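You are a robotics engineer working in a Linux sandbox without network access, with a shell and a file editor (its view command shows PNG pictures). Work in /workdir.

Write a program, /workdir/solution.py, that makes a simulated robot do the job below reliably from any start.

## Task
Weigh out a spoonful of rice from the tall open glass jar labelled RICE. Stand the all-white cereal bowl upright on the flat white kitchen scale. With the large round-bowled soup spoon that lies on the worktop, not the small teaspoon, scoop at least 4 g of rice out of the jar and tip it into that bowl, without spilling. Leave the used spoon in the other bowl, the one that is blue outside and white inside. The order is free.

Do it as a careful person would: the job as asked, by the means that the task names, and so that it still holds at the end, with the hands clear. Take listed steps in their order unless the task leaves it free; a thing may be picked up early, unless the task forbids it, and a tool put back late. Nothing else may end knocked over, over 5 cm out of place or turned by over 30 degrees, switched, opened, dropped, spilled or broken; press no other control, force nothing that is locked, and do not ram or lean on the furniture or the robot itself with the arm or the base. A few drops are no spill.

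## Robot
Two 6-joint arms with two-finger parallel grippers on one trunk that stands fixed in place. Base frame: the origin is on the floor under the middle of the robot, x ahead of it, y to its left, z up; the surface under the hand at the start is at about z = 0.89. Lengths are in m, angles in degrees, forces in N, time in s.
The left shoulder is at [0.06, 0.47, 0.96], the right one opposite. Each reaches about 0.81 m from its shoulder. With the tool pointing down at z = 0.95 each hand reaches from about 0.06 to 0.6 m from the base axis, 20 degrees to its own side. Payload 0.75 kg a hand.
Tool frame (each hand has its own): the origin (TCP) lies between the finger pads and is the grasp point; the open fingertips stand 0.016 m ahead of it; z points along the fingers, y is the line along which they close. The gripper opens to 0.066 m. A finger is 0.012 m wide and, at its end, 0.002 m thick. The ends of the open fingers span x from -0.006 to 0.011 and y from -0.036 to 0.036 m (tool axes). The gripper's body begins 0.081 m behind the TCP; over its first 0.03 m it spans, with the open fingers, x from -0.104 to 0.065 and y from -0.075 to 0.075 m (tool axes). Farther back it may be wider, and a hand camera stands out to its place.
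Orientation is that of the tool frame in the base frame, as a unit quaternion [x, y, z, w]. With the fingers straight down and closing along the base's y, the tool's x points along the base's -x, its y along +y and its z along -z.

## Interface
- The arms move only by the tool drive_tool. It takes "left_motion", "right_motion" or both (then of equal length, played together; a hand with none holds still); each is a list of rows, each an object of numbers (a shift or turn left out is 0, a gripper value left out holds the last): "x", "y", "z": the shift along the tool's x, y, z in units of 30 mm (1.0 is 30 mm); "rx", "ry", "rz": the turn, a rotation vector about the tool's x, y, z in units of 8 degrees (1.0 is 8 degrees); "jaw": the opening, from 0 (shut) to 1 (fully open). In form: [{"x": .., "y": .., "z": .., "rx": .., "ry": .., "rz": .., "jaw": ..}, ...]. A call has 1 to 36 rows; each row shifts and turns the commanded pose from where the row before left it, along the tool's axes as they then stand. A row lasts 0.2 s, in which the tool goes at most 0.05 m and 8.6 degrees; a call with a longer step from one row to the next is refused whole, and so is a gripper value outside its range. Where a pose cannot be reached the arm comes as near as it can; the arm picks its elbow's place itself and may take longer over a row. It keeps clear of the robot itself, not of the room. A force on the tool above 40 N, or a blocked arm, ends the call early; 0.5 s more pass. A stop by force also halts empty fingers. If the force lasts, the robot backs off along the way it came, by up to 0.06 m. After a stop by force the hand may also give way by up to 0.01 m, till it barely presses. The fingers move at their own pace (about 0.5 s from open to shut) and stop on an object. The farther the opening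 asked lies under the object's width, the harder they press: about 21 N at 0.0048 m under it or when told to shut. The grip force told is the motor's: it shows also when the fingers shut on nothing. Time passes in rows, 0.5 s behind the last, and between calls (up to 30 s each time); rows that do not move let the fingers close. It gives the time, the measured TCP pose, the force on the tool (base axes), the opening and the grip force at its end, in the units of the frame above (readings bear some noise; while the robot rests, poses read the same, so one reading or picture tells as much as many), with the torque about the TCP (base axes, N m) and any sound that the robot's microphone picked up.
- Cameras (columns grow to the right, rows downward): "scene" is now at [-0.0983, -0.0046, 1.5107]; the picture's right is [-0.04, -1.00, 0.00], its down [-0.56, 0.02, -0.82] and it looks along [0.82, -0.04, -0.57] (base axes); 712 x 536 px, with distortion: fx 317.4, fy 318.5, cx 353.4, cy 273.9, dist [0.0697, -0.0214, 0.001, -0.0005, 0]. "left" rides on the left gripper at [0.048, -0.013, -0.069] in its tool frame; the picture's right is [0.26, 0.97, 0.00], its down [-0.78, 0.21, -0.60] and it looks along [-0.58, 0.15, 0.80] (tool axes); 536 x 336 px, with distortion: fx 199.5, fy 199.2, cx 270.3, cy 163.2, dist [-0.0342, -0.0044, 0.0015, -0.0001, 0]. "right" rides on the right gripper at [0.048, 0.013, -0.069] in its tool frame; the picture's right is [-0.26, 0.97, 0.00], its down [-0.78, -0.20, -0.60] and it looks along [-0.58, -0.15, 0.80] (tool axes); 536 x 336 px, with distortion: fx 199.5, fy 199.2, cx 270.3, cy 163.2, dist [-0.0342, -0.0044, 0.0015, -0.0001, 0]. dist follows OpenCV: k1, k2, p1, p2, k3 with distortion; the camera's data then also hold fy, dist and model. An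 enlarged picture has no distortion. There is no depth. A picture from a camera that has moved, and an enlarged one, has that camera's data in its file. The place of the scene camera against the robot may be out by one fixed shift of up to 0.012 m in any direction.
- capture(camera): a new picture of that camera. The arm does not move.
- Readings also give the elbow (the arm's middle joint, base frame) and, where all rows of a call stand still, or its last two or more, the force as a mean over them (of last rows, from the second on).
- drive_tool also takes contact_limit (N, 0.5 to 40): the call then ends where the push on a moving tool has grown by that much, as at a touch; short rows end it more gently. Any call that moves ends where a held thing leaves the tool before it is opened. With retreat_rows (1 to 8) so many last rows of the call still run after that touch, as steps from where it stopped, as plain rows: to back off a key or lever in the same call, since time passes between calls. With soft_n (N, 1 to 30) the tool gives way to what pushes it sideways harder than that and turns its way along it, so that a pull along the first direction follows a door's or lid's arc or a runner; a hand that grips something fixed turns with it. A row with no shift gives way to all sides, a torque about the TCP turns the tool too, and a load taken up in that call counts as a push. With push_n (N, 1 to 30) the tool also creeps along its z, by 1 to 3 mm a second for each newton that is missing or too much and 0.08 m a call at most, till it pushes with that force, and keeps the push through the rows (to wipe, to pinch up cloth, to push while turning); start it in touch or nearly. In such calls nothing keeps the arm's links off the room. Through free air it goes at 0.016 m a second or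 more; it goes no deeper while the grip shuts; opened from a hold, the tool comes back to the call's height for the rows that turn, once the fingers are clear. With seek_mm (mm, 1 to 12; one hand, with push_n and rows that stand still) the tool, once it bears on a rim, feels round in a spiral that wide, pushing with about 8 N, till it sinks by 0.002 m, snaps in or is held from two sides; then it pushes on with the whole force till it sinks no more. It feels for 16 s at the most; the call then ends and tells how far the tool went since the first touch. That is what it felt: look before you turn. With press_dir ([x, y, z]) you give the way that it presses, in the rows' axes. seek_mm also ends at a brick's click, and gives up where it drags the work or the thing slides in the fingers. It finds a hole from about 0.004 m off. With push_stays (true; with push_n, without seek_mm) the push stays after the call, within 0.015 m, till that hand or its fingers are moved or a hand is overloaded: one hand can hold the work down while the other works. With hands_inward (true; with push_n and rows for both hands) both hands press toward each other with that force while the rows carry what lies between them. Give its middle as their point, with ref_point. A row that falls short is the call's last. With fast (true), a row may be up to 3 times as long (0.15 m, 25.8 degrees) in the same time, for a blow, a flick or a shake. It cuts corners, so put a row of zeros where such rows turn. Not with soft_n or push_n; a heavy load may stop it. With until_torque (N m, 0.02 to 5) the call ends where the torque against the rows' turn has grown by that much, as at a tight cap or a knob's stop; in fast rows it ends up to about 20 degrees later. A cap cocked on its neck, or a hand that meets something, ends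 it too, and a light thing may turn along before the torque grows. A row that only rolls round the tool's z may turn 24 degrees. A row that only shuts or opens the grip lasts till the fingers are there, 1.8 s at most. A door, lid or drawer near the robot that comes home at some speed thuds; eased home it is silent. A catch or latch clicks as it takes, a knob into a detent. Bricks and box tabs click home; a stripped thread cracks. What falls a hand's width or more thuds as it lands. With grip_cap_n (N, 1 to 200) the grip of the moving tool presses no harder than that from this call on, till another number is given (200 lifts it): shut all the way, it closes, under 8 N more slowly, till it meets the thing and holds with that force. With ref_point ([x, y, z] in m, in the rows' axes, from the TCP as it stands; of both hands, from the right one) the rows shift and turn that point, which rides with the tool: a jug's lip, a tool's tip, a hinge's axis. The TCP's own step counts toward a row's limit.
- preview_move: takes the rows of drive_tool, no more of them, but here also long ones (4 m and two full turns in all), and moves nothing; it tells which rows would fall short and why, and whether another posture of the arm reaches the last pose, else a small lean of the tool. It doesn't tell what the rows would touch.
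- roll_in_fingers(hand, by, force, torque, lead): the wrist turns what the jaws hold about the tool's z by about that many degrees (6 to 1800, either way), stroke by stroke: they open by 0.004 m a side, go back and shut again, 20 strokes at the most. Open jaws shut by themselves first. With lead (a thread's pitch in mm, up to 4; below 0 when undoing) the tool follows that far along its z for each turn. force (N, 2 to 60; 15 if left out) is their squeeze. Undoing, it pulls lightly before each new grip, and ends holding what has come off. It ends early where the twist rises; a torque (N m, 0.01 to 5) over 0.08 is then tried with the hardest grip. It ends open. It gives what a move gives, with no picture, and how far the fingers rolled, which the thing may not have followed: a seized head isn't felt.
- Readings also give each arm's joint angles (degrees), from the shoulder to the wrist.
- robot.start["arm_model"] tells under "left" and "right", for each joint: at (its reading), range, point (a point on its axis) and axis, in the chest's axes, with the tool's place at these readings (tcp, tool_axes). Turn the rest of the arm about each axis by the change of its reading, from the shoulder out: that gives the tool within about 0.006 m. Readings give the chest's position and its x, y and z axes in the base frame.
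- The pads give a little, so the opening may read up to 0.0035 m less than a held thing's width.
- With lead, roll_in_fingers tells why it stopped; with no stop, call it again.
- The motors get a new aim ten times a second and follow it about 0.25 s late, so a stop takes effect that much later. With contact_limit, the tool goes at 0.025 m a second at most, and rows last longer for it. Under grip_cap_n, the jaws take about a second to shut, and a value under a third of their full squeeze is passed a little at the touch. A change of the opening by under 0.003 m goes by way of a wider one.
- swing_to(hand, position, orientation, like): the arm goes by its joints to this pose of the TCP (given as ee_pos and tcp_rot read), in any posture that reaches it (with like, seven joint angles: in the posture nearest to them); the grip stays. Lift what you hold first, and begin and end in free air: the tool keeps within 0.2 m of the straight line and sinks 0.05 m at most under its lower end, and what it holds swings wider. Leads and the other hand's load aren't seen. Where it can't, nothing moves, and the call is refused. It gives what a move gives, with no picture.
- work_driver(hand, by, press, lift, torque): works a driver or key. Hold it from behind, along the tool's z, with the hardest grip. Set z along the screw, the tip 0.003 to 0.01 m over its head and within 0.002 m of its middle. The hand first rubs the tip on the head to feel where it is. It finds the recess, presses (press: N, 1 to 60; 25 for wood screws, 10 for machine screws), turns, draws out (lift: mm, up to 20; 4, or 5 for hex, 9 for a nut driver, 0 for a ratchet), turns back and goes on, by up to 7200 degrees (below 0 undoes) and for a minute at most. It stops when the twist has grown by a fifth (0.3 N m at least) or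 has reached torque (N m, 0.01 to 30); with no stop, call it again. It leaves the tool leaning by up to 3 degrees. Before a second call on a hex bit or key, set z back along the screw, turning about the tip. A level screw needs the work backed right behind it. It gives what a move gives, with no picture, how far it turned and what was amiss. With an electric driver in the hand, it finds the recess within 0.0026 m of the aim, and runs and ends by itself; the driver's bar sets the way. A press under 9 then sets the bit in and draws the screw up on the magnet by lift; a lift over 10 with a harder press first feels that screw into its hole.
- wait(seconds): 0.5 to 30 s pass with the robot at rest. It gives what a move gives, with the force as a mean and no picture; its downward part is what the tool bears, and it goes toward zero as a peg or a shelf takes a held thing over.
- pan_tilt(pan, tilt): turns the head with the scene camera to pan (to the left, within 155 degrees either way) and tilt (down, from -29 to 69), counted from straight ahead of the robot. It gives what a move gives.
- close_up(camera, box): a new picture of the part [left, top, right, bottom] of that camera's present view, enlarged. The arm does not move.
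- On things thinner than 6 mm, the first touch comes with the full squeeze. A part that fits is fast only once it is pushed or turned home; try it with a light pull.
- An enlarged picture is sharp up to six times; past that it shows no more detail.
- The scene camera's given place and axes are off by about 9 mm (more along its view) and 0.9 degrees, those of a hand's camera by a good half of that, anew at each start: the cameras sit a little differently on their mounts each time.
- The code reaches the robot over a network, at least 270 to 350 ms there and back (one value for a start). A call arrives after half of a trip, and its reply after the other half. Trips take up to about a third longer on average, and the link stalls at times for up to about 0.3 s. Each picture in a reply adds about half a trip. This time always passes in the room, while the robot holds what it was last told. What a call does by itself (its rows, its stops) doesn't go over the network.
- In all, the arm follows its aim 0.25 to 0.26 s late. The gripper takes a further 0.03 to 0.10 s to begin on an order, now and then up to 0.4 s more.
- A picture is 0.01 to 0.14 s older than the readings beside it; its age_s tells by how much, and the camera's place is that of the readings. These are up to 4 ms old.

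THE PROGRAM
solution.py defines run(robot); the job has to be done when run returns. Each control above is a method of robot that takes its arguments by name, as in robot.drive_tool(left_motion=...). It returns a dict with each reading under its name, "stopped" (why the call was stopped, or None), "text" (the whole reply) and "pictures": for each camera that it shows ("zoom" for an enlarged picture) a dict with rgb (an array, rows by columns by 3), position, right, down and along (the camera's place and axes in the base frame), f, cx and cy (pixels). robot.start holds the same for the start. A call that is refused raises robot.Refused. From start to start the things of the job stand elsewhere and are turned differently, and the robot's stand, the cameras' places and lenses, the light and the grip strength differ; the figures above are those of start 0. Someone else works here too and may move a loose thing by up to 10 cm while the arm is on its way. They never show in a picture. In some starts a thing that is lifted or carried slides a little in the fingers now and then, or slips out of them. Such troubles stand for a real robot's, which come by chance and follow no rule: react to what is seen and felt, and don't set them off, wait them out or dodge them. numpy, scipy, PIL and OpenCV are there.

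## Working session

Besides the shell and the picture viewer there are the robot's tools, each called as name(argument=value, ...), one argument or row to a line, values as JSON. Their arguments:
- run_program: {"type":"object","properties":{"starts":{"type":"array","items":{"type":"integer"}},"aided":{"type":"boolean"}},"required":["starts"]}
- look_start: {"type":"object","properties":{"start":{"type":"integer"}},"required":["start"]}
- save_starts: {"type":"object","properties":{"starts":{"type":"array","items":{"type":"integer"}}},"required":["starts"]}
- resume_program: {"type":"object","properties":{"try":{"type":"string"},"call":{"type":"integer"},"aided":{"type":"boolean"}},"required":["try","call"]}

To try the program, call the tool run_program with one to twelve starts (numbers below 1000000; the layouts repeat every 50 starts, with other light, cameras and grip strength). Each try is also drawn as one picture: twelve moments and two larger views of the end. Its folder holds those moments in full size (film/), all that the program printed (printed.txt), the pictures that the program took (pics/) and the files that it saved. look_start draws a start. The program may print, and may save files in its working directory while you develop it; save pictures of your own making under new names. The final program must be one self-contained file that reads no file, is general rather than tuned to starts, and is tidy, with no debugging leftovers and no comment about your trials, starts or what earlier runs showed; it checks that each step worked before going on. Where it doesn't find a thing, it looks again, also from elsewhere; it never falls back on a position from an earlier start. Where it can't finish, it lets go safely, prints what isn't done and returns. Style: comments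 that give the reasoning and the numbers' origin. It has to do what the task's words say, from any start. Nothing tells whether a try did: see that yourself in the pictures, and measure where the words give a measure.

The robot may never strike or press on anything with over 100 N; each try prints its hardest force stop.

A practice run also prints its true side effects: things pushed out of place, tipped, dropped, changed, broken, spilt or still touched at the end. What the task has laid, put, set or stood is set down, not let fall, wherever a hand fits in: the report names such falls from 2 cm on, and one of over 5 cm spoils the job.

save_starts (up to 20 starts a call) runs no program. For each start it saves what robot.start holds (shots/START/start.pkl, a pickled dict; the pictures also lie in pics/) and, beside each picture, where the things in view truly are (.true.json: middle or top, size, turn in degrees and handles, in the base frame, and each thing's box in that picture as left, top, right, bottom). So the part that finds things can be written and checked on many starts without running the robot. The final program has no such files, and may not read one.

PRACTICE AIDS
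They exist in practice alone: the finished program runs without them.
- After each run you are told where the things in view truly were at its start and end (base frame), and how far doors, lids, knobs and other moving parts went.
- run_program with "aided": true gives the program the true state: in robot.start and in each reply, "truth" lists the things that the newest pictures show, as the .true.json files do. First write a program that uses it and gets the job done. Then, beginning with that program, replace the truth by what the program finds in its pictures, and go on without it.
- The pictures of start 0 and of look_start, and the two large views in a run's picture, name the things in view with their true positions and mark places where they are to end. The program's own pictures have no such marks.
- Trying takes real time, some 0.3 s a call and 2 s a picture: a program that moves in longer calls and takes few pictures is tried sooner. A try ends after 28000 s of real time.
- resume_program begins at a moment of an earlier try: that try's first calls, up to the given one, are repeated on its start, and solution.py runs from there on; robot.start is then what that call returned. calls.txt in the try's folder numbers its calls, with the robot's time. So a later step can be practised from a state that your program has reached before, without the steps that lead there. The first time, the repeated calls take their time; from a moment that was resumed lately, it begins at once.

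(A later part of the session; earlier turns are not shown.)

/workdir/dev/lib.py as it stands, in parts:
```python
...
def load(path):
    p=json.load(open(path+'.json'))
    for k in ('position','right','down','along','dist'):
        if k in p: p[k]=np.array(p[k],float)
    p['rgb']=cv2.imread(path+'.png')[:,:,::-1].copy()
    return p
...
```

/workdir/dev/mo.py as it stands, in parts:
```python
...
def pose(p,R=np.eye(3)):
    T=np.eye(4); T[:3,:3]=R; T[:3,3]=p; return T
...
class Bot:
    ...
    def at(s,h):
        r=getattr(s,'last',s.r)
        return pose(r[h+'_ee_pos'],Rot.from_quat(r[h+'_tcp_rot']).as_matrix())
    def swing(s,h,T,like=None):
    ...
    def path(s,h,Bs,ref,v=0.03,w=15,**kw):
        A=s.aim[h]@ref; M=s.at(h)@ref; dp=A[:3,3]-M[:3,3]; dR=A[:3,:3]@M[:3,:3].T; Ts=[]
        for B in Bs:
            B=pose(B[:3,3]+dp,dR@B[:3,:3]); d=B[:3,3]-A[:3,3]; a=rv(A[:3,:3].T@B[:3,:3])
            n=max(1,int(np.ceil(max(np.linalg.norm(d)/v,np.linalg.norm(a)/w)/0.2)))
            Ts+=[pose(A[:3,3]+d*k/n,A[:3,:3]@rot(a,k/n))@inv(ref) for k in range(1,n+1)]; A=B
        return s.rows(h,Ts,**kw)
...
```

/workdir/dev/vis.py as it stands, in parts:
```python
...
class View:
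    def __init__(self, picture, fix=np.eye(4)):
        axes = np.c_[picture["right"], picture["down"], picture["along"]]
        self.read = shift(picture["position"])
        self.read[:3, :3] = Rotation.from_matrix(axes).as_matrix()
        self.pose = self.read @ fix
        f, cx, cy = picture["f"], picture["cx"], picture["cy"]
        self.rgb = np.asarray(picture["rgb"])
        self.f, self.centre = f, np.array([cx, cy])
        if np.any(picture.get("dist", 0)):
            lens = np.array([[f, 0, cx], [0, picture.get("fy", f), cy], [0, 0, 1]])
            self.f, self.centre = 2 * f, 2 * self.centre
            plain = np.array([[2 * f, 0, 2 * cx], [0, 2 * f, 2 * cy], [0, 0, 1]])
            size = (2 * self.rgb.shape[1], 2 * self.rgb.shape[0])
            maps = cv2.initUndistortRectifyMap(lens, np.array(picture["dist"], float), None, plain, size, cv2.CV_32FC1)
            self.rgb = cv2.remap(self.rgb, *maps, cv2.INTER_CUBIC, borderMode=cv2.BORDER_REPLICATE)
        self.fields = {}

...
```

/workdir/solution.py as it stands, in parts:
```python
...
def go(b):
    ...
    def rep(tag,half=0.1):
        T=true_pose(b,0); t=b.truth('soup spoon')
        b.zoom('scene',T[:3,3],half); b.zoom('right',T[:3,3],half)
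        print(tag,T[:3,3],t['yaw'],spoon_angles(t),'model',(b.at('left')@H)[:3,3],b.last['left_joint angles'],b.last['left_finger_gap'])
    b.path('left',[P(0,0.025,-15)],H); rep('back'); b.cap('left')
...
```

View /workdir/out/a.png

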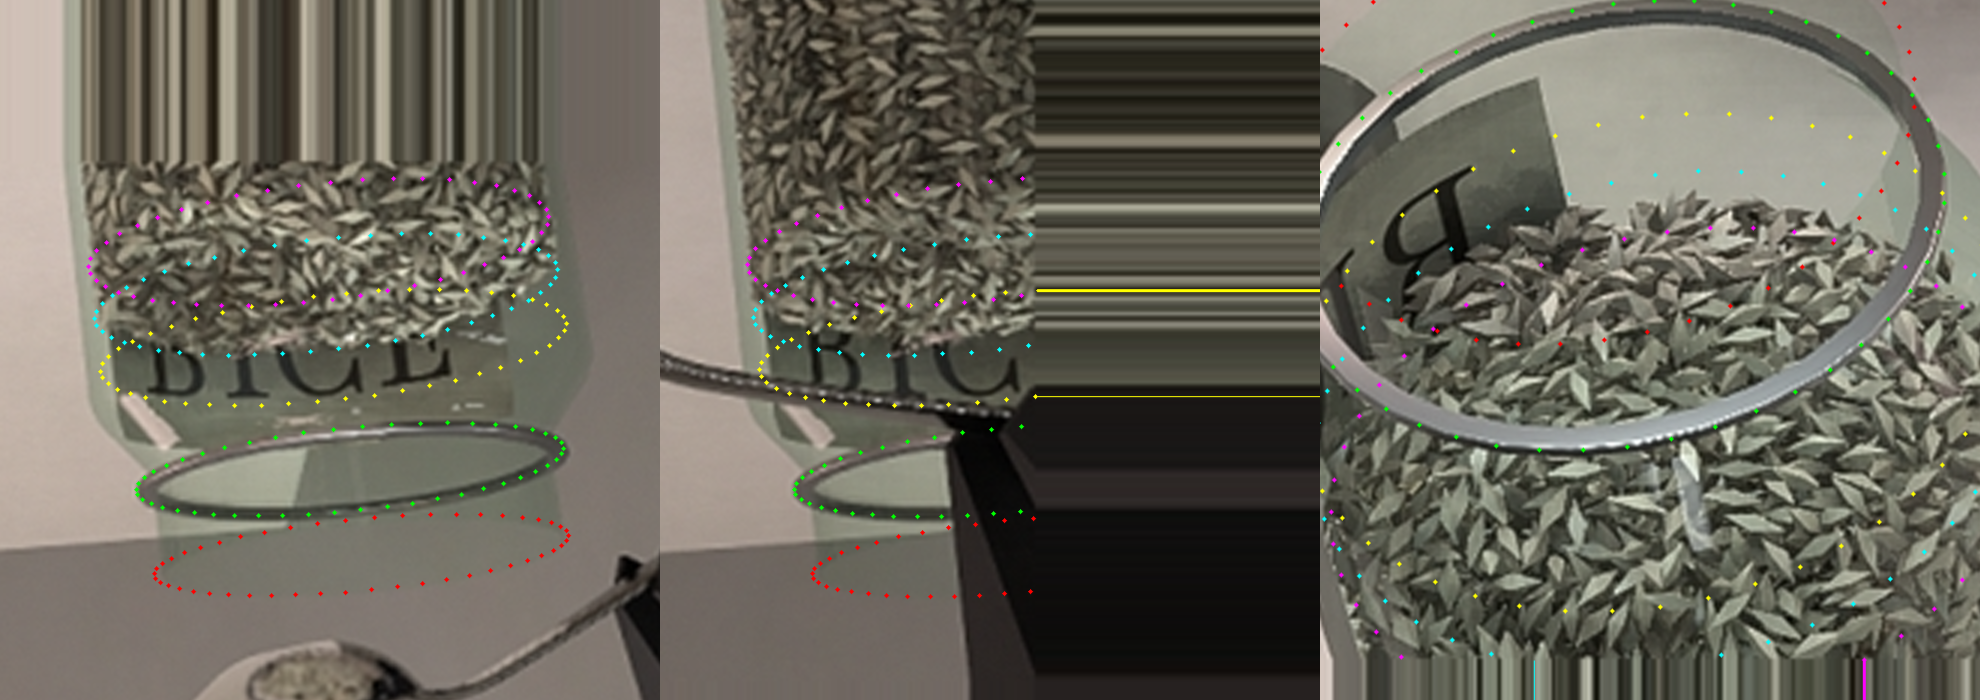

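```bash
cd /workdir/dev; cat > src/a_geom.py <<'E'
"""Weigh out a spoonful of rice.

The right hand stands the white bowl on the scale and then holds its camera as a
second eye beside the scene camera. The left hand takes the soup spoon, scoops,
tips the rice into the bowl till the scale shows enough, and lays the spoon in
the blue bowl.

The arms lie up to 2 cm and 6 degrees from where they are read, so every close
move is steered by pictures taken just before it: the outline of each thing is
fitted to the edges in them. Poses are 4 x 4 matrices in the base frame; lengths
are in m and angles in degrees.
"""
from collections import namedtuple
from itertools import product

import cv2
import numpy as np
from scipy.optimize import least_squares
from scipy.spatial.transform import Rotation

inv, norm = np.linalg.inv, np.linalg.norm
RNG = np.random.default_rng(0)


class Setback(Exception):
    """A step didn't work; after a new look it can be tried again."""


# ---------------------------------------------------------------- geometry

def shift(*xyz):
    T = np.eye(4)
    T[:3, 3] = np.hstack(xyz)
    return T


def rot(axis, degrees=1.0):
    """A turn about "x", "y" or "z", or by a multiple of a rotation vector."""
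    if isinstance(axis, str):
        axis = np.eye(3)["xyz".index(axis)]
    T = np.eye(4)
    T[:3, :3] = Rotation.from_rotvec(np.multiply(axis, degrees), degrees=True).as_matrix()
    return T


def place(T):
    return T[:3, 3]


def turn_of(T):
    return Rotation.from_matrix(T[:3, :3]).as_rotvec(degrees=True)


def apply(T, points):
    return np.asarray(points) @ T[:3, :3].T + T[:3, 3]


def unit(v):
    return v / norm(v, axis=-1, keepdims=True)


def bearing(v):
    return np.degrees(np.arctan2(v[1], v[0]))


def wrap(degrees):
    return (degrees + 180) % 360 - 180


def apart(A, B):
    """The distance between two poses, seen from above."""
    return norm(A[:2, 3] - B[:2, 3])


def blend(A, B, share):
    T = A @ rot(turn_of(inv(A) @ B), share)
    T[:3, 3] = place(A) + share * (place(B) - place(A))
    return T


def between(poses, step, turn):
    """Poses on straight lines through the given ones, the first left out."""
    out = []
    for A, B in zip(poses, poses[1:]):
        n = int(max(norm(place(B) - place(A)) / step, norm(turn_of(inv(A) @ B)) / turn)) + 1
        out += [blend(A, B, (k + 1) / n) for k in range(n)]
    return out


def lattice(xs, ys, zs):
    return np.array(list(product(xs, ys, zs)), float)


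def distance_to(points, posts):
    """Each point's distance to the nearest upright cylinder (x, y, radius, top)."""
    posts = np.reshape(posts, (-1, 4))
    side = norm(points[:, None, :2] - posts[:, :2], axis=2) - posts[:, 2]
    above = points[:, None, 2] - posts[:, 3]
    outside = np.hypot(np.maximum(side, 0), np.maximum(above, 0))
    return (outside + np.minimum(np.maximum(side, above), 0)).min(1, initial=1.0)


E
cat > src/b_things.py <<'E'
# -------------------------------------------------------------- the things
# Sizes are measured on the things. A shape is a function of the eye's place in
# the thing's frame; it gives the edges seen from there as rows of a point and
# a direction.

TABLE = 0.89

# Bowls: the origin is the middle of the rim.
BOWL_HEIGHT, BOWL_RADIUS = 0.061, 0.0641
BOWL_WALL = ((0.0650, 0), (0.0634, -0.010), (0.0590, -0.022), (0.0508, -0.036), (0.040, -0.047), (0.030, -0.054))

# Jar: its glass mouth is nearly invisible, so the origin is the middle of the
# wire ring round its neck. The rice lies 0.05 m under the mouth.
RING_HEIGHT, RING_RADIUS = 0.1425, 0.0363
MOUTH_OVER_RING, MOUTH_RADIUS = 0.0155, 0.0325
JAR_RADIUS, JAR_TOP = 0.045, TABLE + RING_HEIGHT + MOUTH_OVER_RING

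# Scale: the origin is the middle of the pan; the display lies toward -x.
SCALE_HEIGHT, SCALE_FRONT, DISPLAY_X = 0.018, -0.128, -0.104

# Spoon: the origin is the middle of its dish at rim level, x points to the tip.
# The handle is given as x, z and half its width.
DISH = np.array([0.0245, 0.0225, 0.0135])
HANDLE = np.array([(-0.025, -0.0005, 0.0035), (-0.034, 0.0020, 0.0026), (-0.044, 0.0030, 0.0025),
                   (-0.058, 0.0013, 0.0028), (-0.078, -0.0023, 0.0035), (-0.098, -0.0062, 0.0045),
                   (-0.115, -0.0095, 0.0054), (-0.132, -0.0115, 0.0058), (-0.151, -0.0090, 0.0045)])
SPOON_POINTS = np.r_[lattice((-0.015, 0.02), (-0.018, 0.018), (-0.008,)), lattice((-0.05, -0.1, -0.15), (0,), (-0.01,))]


def ring(radius, z=0.0):
    a = np.linspace(0, 2 * np.pi, 48, endpoint=False)
    return np.c_[radius * np.cos(a), radius * np.sin(a), np.full(48, z)]


def line(points, step, closed=False):
    """Evenly spaced edge points along a line."""
    if closed:
        points = np.r_[points, points[:1]]
    s = np.r_[0, np.cumsum(norm(np.diff(points, axis=0), axis=1))]
    t = np.linspace(0, s[-1], round(s[-1] / step) + 2)
    p = np.column_stack([np.interp(t, s, column) for column in points.T])
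    return np.c_[(p[1:] + p[:-1]) / 2, unit(np.diff(p, axis=0))]


def silhouette(points, eye, step):
    """The outline of a convex body."""
    ahead = unit(points.mean(0) - eye)
    right, down = np.linalg.svd(ahead[None])[2][1:]
    rays = points - eye
    flat = np.c_[rays @ right, rays @ down] / (rays @ ahead)[:, None]
    hull = cv2.convexHull(np.float32(1000 * flat), returnPoints=False)[:, 0]
    return line(points[hull], step, closed=True)


def strip(middle, eye, half_width, half_height):
    """Both edges of a rod with an oval cross-section."""
    across = unit(np.cross(middle[:, :3] - eye, middle[:, 3:]))
    level = (across * unit(np.cross((0, 0, 1), middle[:, 3:]))).sum(1) ** 2
    half = np.sqrt(half_width ** 2 * level + half_height ** 2 * (1 - level))[:, None]
    return np.vstack([np.c_[middle[:, :3] + side * half * across, middle[:, 3:]] for side in (1, -1)])


def bowl_shape(eye):
    wall = silhouette(np.vstack([ring(r, z) for r, z in BOWL_WALL]), eye, 0.008)
    return np.r_[strip(line(ring(BOWL_RADIUS), 0.01, closed=True), eye, 0.0011, 0.0011), wall[wall[:, 2] < -0.004]]


def ring_shape(eye):
    return strip(line(ring(RING_RADIUS), 0.005, closed=True), eye, 0.0012, 0.0012)


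def jar_shape(eye):
    """The ring, and the sides and foot of the rice under it."""
    rice = silhouette(np.r_[ring(0.042, -0.035), ring(0.042, 0.004 - RING_HEIGHT)], eye, 0.005)
    return np.r_[ring_shape(eye), rice[rice[:, 2] < -0.037]]


def display_shape(eye):
    """The display and the tare button beside it."""
    display = lattice((-0.012, 0.012), (-0.030, 0.030), (0,))[[0, 1, 3, 2]] + (DISPLAY_X, 0, 0)
    button = ring(0.009, 0.002) + (DISPLAY_X, -0.055, 0)
    return np.r_[line(display, 0.004, closed=True), line(button, 0.003, closed=True)]


def scale_shape(eye):
    corners = np.vstack([ring(0.02) + c for c in lattice((SCALE_FRONT + 0.02, 0.072), (-0.065, 0.065), (-0.001,))])
    return np.r_[display_shape(eye), silhouette(corners, eye, 0.014)]


def spoon_shape(eye, rear=-1.0):
    dish = np.vstack([ring(np.sqrt(1 - k ** 1.3), -k) for k in (0, 0.2, 0.45, 0.7, 0.9, 0.99)]) * DISH
    outer, rim = silhouette(dish, eye, 0.004), line(dish[:48], 0.004, closed=True)
    inner = rim[norm(rim[:, None, :3] - outer[:, :3], axis=2).min(1) > 0.003]
    middle = line(np.insert(HANDLE[:, :2], 1, 0, axis=1), 0.005)
    middle = middle[middle[:, 0] > rear]
    return np.r_[outer, inner, strip(middle, eye, np.interp(-middle[:, 0], -HANDLE[:, 0], HANDLE[:, 2]), 0.0012)]


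def held_spoon_shape(eye):
    """The part of the spoon that lies ahead of the fingers."""
    return spoon_shape(eye, rear=-0.09)


E
cat > src/c_vision.py <<'E'
# ------------------------------------------------------------------ seeing

class View:
    """One picture, free of distortion, with the camera's pose."""

    def __init__(self, picture, fix):
        self.picture = picture
        self.pose = shift(picture["position"])
        axes = np.c_[picture["right"], picture["down"], picture["along"]]
        self.pose[:3, :3] = Rotation.from_matrix(axes).as_matrix()
        self.pose = fix @ self.pose
        self.eye = place(self.pose)
        self.rgb = np.ascontiguousarray(picture["rgb"], np.uint8)
        self.f, self.centre = picture["f"], np.array([picture["cx"], picture["cy"]])
        self.lens = np.array([[self.f, 0, self.centre[0]], [0, picture.get("fy", self.f), self.centre[1]], [0, 0, 1]])
        self.dist = np.array(picture.get("dist", np.zeros(5)), float)
        if self.dist.any():
            # Doubled in size too, so that both edges of a thin handle show.
            self.f, self.centre = 2 * self.f, 2 * self.centre
            plain = np.array([[self.f, 0, self.centre[0]], [0, self.f, self.centre[1]], [0, 0, 1]])
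            size = (2 * self.rgb.shape[1], 2 * self.rgb.shape[0])
            maps = cv2.initUndistortRectifyMap(self.lens, self.dist, None, plain, size, cv2.CV_32FC1)
            self.rgb = cv2.remap(self.rgb, *maps, cv2.INTER_CUBIC, borderMode=cv2.BORDER_REPLICATE)
        self.edges, self.fields = self.find_edges(), {}

    def find_edges(self):
        """Thin edges, each as the cosine and sine of twice its direction.

        Faint and strong edges count alike once they stand out of the grain, so
        the light doesn't matter. When they are blurred, edges that run all ways,
        as in the rice, cancel out.
        """
        image = cv2.GaussianBlur(np.float32(self.rgb), (0, 0), 1.2)
        gx, gy = (cv2.Sobel(image, -1, *order, scale=1 / 8) for order in ((1, 0), (0, 1)))
        cos, sin = (gx * gx - gy * gy).mean(2), (2 * gx * gy).mean(2)
        power, angle = np.hypot(cos, sin), np.arctan2(sin, cos) / 2
        v, u = np.indices(power.shape, np.float32)
        crest = np.ones(power.shape, bool)
        for side in (1, -1):
            crest &= power >= cv2.remap(power, u + side * np.cos(angle), v + side * np.sin(angle), cv2.INTER_LINEAR)
        grain = 4 * np.sqrt(np.percentile(power, 30)) + 0.004 * image.mean(2) + 0.01
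        return np.float32(np.dstack([-cos, -sin]) * (crest / (power + grain ** 2))[..., None])

    def field(self, blur):
        """The edges blurred by about so many pixels; a clean edge keeps the height 1."""
        sigma = 1.2 * 2 ** (max(0, round(2 * np.log2(blur / 1.2))) / 2)
        if sigma not in self.fields:
            self.fields[sigma] = cv2.GaussianBlur(self.edges, (0, 0), sigma) * np.float32(np.sqrt(2 * np.pi) * sigma)
        return self.fields[sigma]

    def pixels(self, points):
        p = apply(inv(self.pose), points)
        return self.centre + self.f * p[..., :2] / np.maximum(p[..., 2:], 1e-3)

    def sample(self, image, points):
        return cv2.remap(image, np.float32(self.pixels(points)[None]), None, cv2.INTER_LINEAR)[0].astype(float)

    def box_round(self, points):
        """The part of the camera's own picture that holds these points."""
        uv = cv2.projectPoints(apply(inv(self.pose), points), np.zeros(3), np.zeros(3), self.lens, self.dist)[0][:, 0]
        size = np.array(np.shape(self.picture["rgb"])[1::-1])
        half = size / 2 * np.clip((np.ptp(uv, axis=0) / size).max(), 1 / 6, 1)  # sharp up to six times
        middle = np.clip((uv.min(0) + uv.max(0)) / 2, half, size - half)
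        return [int(v) for v in np.r_[middle - half, middle + half]]

    def trace(self, poses, edges):
        """Where a shape's edges lie at each pose, which way they run, and how far off they are."""
        local, edges = np.float32(inv(self.pose) @ poses), np.float32(edges)
        p = local[:, :3, :3] @ edges[:, :3].T + local[:, :3, 3:]
        d = local[:, :3, :3] @ edges[:, 3:].T
        depth = np.maximum(p[:, 2], 1e-3)
        x, y = p[:, 0] / depth, p[:, 1] / depth
        dx, dy = d[:, 0] - x * d[:, 2], d[:, 1] - y * d[:, 2]
        length = np.sqrt(dx * dx + dy * dy + 1e-12)
        return x, y, dx / length, dy / length, depth

    def support(self, poses, edges, blur):
        """For each pose, the share of the shape's edges that the picture shows within blur (m)."""
        x, y, dx, dy, depth = self.trace(poses, edges)
        field = self.field(blur * self.f / max(np.median(depth[:, 0]), 0.1))
        e = cv2.remap(field, np.float32(self.f * x + self.centre[0]), np.float32(self.f * y + self.centre[1]),
                      cv2.INTER_LINEAR)
        return np.minimum((dx * dx - dy * dy) * e[..., 0] + 2 * dx * dy * e[..., 1], 1).mean(1)


def fit(views, shape, guess, spread, coarse=0.004, fine=0.001, tries=15000):
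    """The poses at which a shape fits the views, as (support, pose), the best first.

    spread bounds the search round the guess: three shifts and three turns in the
    guess's axes. Random poses are tried on blurred edges; the best of them then
    climb, each by itself, while the blur shrinks from coarse to fine.
    """
    spread = np.array(spread, float)

    def poses_of(steps):
        poses = np.tile(guess, (len(steps), 1, 1))
        poses[:, :3, 3] += steps[:, :3] @ guess[:3, :3].T
        poses[:, :3, :3] = guess[:3, :3] @ Rotation.from_rotvec(steps[:, 3:], degrees=True).as_matrix()
        return poses

    def edges_at(step):
        return [shape(apply(inv(poses_of(step[None])[0]), view.eye)) for view in views]

    def rate(steps, edges, blur):
        parts = map(poses_of, np.array_split(steps, 1 + len(steps) // 4000))
        support = np.hstack([np.mean([v.support(p, e, blur) for v, e in zip(views, edges)], axis=0) for p in parts])
        return support - (np.abs(steps) > spread).any(1)

    def climb(steps, edges, blurs, brood):
        # Moves are drawn so that each of them shifts the outline by about the blur.
        tiny = np.repeat([1e-4, 0.05], 3)
        nudged, slopes = poses_of(steps[0] + np.r_[np.zeros((1, 6)), np.diag(tiny)]), []
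        for view, e in zip(views, edges):
            x, y, dx, dy, depth = view.trace(nudged, e)
            slopes.append(((x[1:] - x[0]) * dy[0] - (y[1:] - y[0]) * dx[0]) * depth[0] * (spread / tiny)[:, None])
        slopes = np.hstack(slopes)
        for blur in blurs:
            root = np.linalg.cholesky(inv(slopes @ slopes.T / slopes.shape[1] / blur ** 2 + 9 * np.eye(6)))
            size = RNG.choice([0.15, 0.3, 0.6], (len(steps), brood, 1))
            size[:, 0] = 0
            tried = steps[:, None] + size * (RNG.standard_normal((len(steps), brood, 6)) @ root.T) * spread
            support = rate(tried.reshape(-1, 6), edges, blur).reshape(len(steps), brood)
            steps = tried[np.arange(len(steps)), support.argmax(1)]
        return steps, support.max(1)

    def best_distinct(steps, support, count):
        steps = steps[np.argsort(-support)[:40 * count]]
        marks = np.c_[steps[:, :3], 0.05 * np.radians(steps[:, 3:])]
        chosen, left = [], np.arange(len(steps))
        while len(left) and len(chosen) < count:
            chosen.append(left[0])
            left = left[norm(marks[left] - marks[left[0]], axis=1) > 2 * coarse]
        return steps[chosen]

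    edges = edges_at(np.zeros(6))
    steps = RNG.uniform(-1, 1, (tries, 6)) * spread
    steps = best_distinct(steps, rate(steps, edges, coarse), 80)
    middle = max(fine, coarse / 2.5)
    found = []
    for step in best_distinct(*climb(steps, edges, np.geomspace(coarse, middle, 10), 24), 8):
        for blurs in (np.geomspace(middle, fine, 6), [fine] * 4):
            (step,), (support,) = climb(step[None], edges_at(step), blurs, 100)
        found.append((float(support), poses_of(step[None])[0]))
    return sorted(found, key=lambda f: -f[0])


def blueness(view, bowl):
    """How much bluer a bowl's near outer wall is than its far inner wall (log of a ratio)."""
    facing = bowl @ rot("z", bearing(apply(inv(bowl), view.eye)))
    near = np.roll(ring(0.062, -0.014), 5, axis=0)[:11]
    outside, inside = (np.median(view.sample(view.rgb, apply(facing, near * side)), axis=0) + 3
                       for side in ((1, 1, 1), (-0.95, 0.95, 1)))
    return np.log(outside[2] / outside[0] * inside[0] / inside[2])


def graininess(view, jar):
    """The share of edge pixels in the jar's lower half: rice is full of them, bare glass isn't."""
    across = np.linspace(-0.02, 0.02, 9)
    inside = apply(jar, lattice(across, across, np.linspace(-0.11, -0.06, 9)))
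    return view.sample(norm(view.edges, axis=2), inside).mean()


E
cat > src/d_arm.py <<'E'
# -------------------------------------------------------------------- arms
# Link lengths and joint ranges are those of the robot's arm model. The joints
# are, from the shoulder out: yaw, lift, elbow, wrist roll, wrist pitch, twist.

UPPER_ARM, FOREARM, WRIST_TO_TCP, ELBOW_OFFSET = 0.3059, 0.300, 0.200, 11.31
LOWEST = np.array([-175, -104, 2, -175, -105, -175])
HIGHEST = np.array([175, 70, 178, 175, 126, 175])
DOWN = np.diag([-1.0, 1, -1, 1])
# Points on the hand in the tool's axes: fingertips, fingers, rail, camera and bracket, wrist.
HAND_POINTS = np.r_[lattice((0,), (-0.025, 0.025), (0.016,)), lattice((-0.015, 0.015), (-0.04, 0.04), (-0.04,)),
                    lattice((-0.035, 0.035), np.linspace(-0.075, 0.075, 5), (-0.081, -0.12)),
                    lattice((-0.11, -0.07, 0.06), (-0.025, 0.025), (-0.078, -0.12)),
                    lattice((-0.035, 0.035), (-0.035, 0.035), (-0.16, -0.22))]


class Arm:
    """One arm. pose is the tool as it is read, aim the tool as it is commanded."""

    def __init__(self, robot, side):
        self.robot, self.side = robot, side
        self.outward = 1 if side == "left" else -1
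        self.shoulder = np.array([0.06, 0.47 * self.outward, 0.96])
        self.signs = np.array([-self.outward, 1, 1, -self.outward, 1, -self.outward])
        self.load = None  # points of what the fingers hold, in the tool's axes
        self.note(robot.start)
        self.aim = self.pose

    def note(self, reply):
        self.pose = shift(reply[self.side + "_ee_pos"])
        self.pose[:3, :3] = Rotation.from_quat(reply[self.side + "_tcp_rot"]).as_matrix()
        self.gap = reply[self.side + "_finger_gap"]
        self.joints = np.delete(reply[self.side + "_joint angles"], 2) * self.signs

    def facing(self, T):
        """T turned about its own z so that its x points away from the shoulder."""
        return T @ rot("z", bearing(T[:3, :3].T @ ((place(T) - self.shoulder) * (1, 1, 0))))

    def tool_at(self, joints):
        yaw, lift, elbow, roll, pitch, twist = joints
        return (shift(self.shoulder) @ rot("z", yaw) @ rot("y", lift + ELBOW_OFFSET) @ shift(0, 0, UPPER_ARM)
                @ rot("y", elbow - ELBOW_OFFSET) @ shift(0, 0, FOREARM)
                @ rot("z", roll) @ rot("y", pitch) @ rot("z", twist) @ shift(0, 0, WRIST_TO_TCP))

    def solve(self, T, roll=0.0, spare=1.0):
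        """The joints for a tool pose, with the wrist's roll near the given one, or None.

        With spare 1, room is left at all limits for the sag and for corrections.
        """
        wrist = apply(T, (0, 0, -WRIST_TO_TCP)) - self.shoulder
        span = norm(wrist)
        if not 0.13 + 0.03 * spare < span < UPPER_ARM + FOREARM - 0.001 - 0.011 * spare:
            return None
        a, b = UPPER_ARM, FOREARM
        lift = np.degrees(np.arccos(wrist[2] / span) - np.arccos((a * a + span * span - b * b) / (2 * a * span)))
        bend = np.degrees(np.arccos((span * span - a * a - b * b) / (2 * a * b)))
        M = rot("y", -lift - bend) @ rot("z", -bearing(wrist)) @ T
        joints = np.array([bearing(wrist), lift - ELBOW_OFFSET, bend + ELBOW_OFFSET, bearing(M[:2, 2]),
                           np.degrees(np.arccos(np.clip(M[2, 2], -1, 1))), bearing((-M[2, 0], M[2, 1]))])
        if abs(wrap(joints[3] - roll)) > 90:
            joints[3:] = wrap(joints[3] + 180), -joints[4], wrap(joints[5] + 180)
        margin = 1 + 7 * spare
        return joints if ((LOWEST + margin < joints) & (joints < HIGHEST - margin)).all() else None

    def follows(self, poses, roll=0.0, spare=1.0):
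        """Whether the arm can go through these close-set poses with no joint winding past its end."""
        last = None
        for T in poses:
            joints = self.solve(T, roll, spare)
            if joints is None or last is not None and np.abs(joints - last).max() > 200:
                return False
            last, roll = joints, joints[3]
        return True

    def clearance(self, poses, posts, load=None):
        points = HAND_POINTS if load is None else np.r_[HAND_POINTS, load]
        return distance_to(np.vstack([apply(T, points) for T in poses]), posts).min()

    def check(self, reply):
        self.note(reply)
        if reply["stopped"]:
            self.aim = self.pose
        if self.load is not None and self.gap < 0.001:
            self.load = None
            raise Setback(f"the {self.side} hand lost its hold")
        if reply["stopped"]:
            raise Setback(f"the {self.side} arm was stopped: {reply['stopped']}")

    def swing(self, joints):
        T = self.tool_at(joints)
        try:
            reply = self.robot.swing_to(hand=self.side, position=place(T).tolist(),
                                        orientation=Rotation.from_matrix(T[:3, :3]).as_quat().tolist(),
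                                        like=np.insert(joints * self.signs, 2, 0).tolist())
        except self.robot.Refused as refusal:
            if np.abs(joints - self.joints).max() < 30:
                raise Setback(f"the {self.side} arm can't get there: {refusal}")
            self.swing((self.joints + joints) / 2)  # shorter arcs keep nearer to the straight line
            return self.swing(joints)
        self.aim = T
        self.check(reply)

    def travel(self, goal, posts):
        """Swing to a pose, leaning back at the shoulder as far as it takes to clear everything."""
        start, end = self.joints, self.solve(goal, spare=0)
        if end is None:
            raise Setback(f"a pose is out of the {self.side} arm's reach")
        posts = np.r_[posts, [(0, 0, 9, TABLE)]]
        routes = []
        for leans in sorted(product((0, 10, 20, 32), repeat=2), key=sum):
            stops = [start] + [q - (0, lean, 0, 0, 0, 0) for q, lean in zip((start, end), leans) if lean] + [end]
            if min(q[1] for q in stops) < LOWEST[1] + 5:
                continue
            way = [self.tool_at(q) for a, b in zip(stops, stops[1:]) for q in np.linspace(a, b, 12)]
            # Near its ends a route can't have more room than the ends have.
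            slack = np.min([self.clearance([T], posts, self.load) - min(0.05, *(
                self.clearance([E], posts, self.load) + 0.2 * norm(place(T) - place(E)) for E in (way[0], way[-1])))
                for T in way])
            routes.append((slack, stops))
            if slack > -0.003:
                break
        slack, stops = max(routes, key=lambda route: route[0])
        if slack < -0.025:
            raise Setback(f"the {self.side} arm has no free way")
        for joints in stops[1:]:
            self.swing(joints)

    def drive(self, aims, jaw=None, **options):
        """One row for each aim."""
        for first in range(0, len(aims), 36):
            rows = []
            for aim in aims[first:first + 36]:
                step, self.aim = inv(self.aim) @ aim, aim
                values = np.r_[place(step) / 0.03, turn_of(step) / 8].tolist()
                rows.append(dict(zip(("x", "y", "z", "rx", "ry", "rz"), values), **({} if jaw is None else {"jaw": jaw})))
            self.check(self.robot.drive_tool(**{self.side + "_motion": rows}, **options))

    def glide(self, goals, hold=np.eye(4), speed=0.06, turn=20, jaw=None):
        """Take the frame that rides at hold on the tool through the goals, on straight lines.

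        The soft joints sag, so the present lead of the aim over the reading is kept up.
        """
        aim, now = self.aim @ hold, self.pose @ hold
        lead, lean = place(aim) - place(now), rot(turn_of(aim @ inv(now)))
        if norm(lead) > 0.045:
            raise Setback(f"the {self.side} arm doesn't follow its aim")
        goals = [shift(place(G) + lead) @ lean @ shift(-place(G)) @ G for G in goals]
        aims = [T @ inv(hold) for T in between([aim] + goals, 0.2 * speed, 0.2 * turn)]
        if not self.follows(aims, self.joints[3], spare=0):
            raise Setback(f"a move is out of the {self.side} arm's reach")
        self.drive(aims, jaw)

    def reach(self, goal, hold=np.eye(4), within=0.003, **pace):
        """Glide to a goal, and make up twice at most for what friction leaves over."""
        self.glide([goal], hold, **pace)
        for _ in range(2):
            if norm(place(self.pose @ hold) - place(goal)) > within:
                self.glide([goal], hold, speed=0.04)

    def set_jaw(self, opening):
        self.drive([self.aim] * 4, jaw=opening)

    def press_down(self, force, most):
        """Creep down till something bears the hand with that force."""
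        top = self.pose[2, 3]
        while top - self.pose[2, 3] < most:
            before = place(self.pose)
            self.drive([self.aim] * 10, push_n=force, press_dir=(-self.aim[2, :3]).tolist())
            self.aim = shift(place(self.pose) - before) @ self.aim
            if before[2] - self.pose[2, 3] < 0.002:
                return
        raise Setback(f"the {self.side} hand met nothing on its way down")

    def grip(self, load):
        self.set_jaw(0.0)
        if not 0.001 < self.gap < 0.016:
            raise Setback(f"the {self.side} hand missed its grip")
        self.load = load

    def release(self, opening):
        self.load = None
        self.set_jaw(opening)

    def camera_pose(self, eye, target):
        """The tool pose that holds the hand's camera upright at eye, looking at target."""
        s = self.outward
        mount = shift(0.048, -0.013 * s, -0.069)
        mount[:3, :3] = Rotation.from_matrix(np.c_[(0.26 * s, 0.97, 0), (-0.78, 0.21 * s, -0.6),
                                                   (-0.58, 0.15 * s, 0.8)]).as_matrix()
        ahead = unit(np.subtract(target, eye))
        right = unit(np.cross(ahead, (0, 0, 1)))
        camera = shift(eye)
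        camera[:3, :3] = np.c_[right, np.cross(ahead, right), ahead]
        return camera @ inv(mount)


E
cat > build.sh <<'E'
cd /workdir/dev; cat src/*.py > core.py
E
sh build.sh; python3 - <<'E'
import sys; sys.path.insert(0,'/workdir/dev')
from core import *
import pickle
np.set_printoptions(precision=4,suppress=True,linewidth=200)
class R: start=pickle.load(open('/workdir/shots/0/start.pkl','rb'))
for s in ('left','right'):
    a=Arm(R,s); print(a.joints,a.solve(a.pose),place(a.tool_at(a.joints))-place(a.pose),turn_of(inv(a.tool_at(a.joints))@a.pose))
for pan in ((.428,-.17),(.378,.03),(.478,-.02)):
  for dx,dy,z in ((0,-.3,1.22),(.03,-.28,1.25),(0,-.33,1.2)):
    T=a.camera_pose((pan[0]+dx,pan[1]+dy,z),(pan[0]+.05,pan[1]+.1,1.05)); print(pan,place(T),T[:3,2],a.solve(T),a.solve(T,90))
E
```

```text
[  0.2 -19.2  90.8  -0.1 108.8   0.2] [  0.2136 -19.4174  90.9448  -0.1201 108.7022   0.1753] [ 0.0007  0.     -0.0002] [ 0.0185 -0.1705 -0.0317]
[ 49.8   8.4  60.9   0.  111.4  49.7] [ 49.7619   8.3172  60.9383   0.0578 111.3905  49.7827] [ 0.0002  0.0003 -0.0004] [-0.0763  0.0065  0.0997]
(0.428, -0.17) [ 0.4374 -0.3917  1.1882] [0.1181 0.9637 0.2394] None [-17.9194   6.4197 105.2982  99.1896 105.051   55.8617]
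(0.428, -0.17) [ 0.4616 -0.3742  1.2117] [0.0495 0.9865 0.1563] None [-14.5207  10.096   92.297   96.4765 103.1954  64.3186]
(0.428, -0.17) [ 0.437  -0.4197  1.1735] [0.1077 0.9471 0.3024] None [-21.3736  10.1893 105.837  100.1148 110.6532  53.1602]
(0.378, 0.03) [ 0.3874 -0.1917  1.1882] [0.1181 0.9637 0.2394] [  15.7326   -3.4432  117.5772  -67.4574  -75.8588 -134.7301] [ 15.7326  -3.4432 117.5772 112.5426  75.8588  45.2699]
(0.378, 0.03) [ 0.4116 -0.1742  1.2117] [0.0495 0.9865 0.1563] [  16.0854    1.1584  103.9655  -75.9039  -74.393  -123.5263] [ 16.0854   1.1584 103.9655 104.0961  74.393   56.4737]
(0.378, 0.03) [ 0.387  -0.2197  1.1735] [0.1077 0.9471 0.3024] [  11.2753   -1.7374  121.4422  -65.8601  -84.1031 -138.7179] [ 11.2753  -1.7374 121.4422 114.1399  84.1031  41.2821]
(0.478, -0.02) [ 0.4874 -0.2417  1.1882] [0.1181 0.9637 0.2394] [   5.0362   12.3008   97.1568  -72.85    -83.6312 -126.853 ] [  5.0362  12.3008  97.1568 107.15    83.6312  53.147 ]
(0.478, -0.02) [ 0.5116 -0.2242  1.2117] [0.0495 0.9865 0.1563] [   6.271    17.6528   81.405   -79.5976  -82.5052 -115.4183] [  6.271   17.6528  81.405  100.4024  82.5052  64.5817]
(0.478, -0.02) [ 0.487  -0.2697  1.1735] [0.1077 0.9471 0.3024] [   1.5393   14.2442   99.9596  -70.7051  -90.147  -130.4026] [  1.5393  14.2442  99.9596 109.2949  90.147   49.5974]
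```

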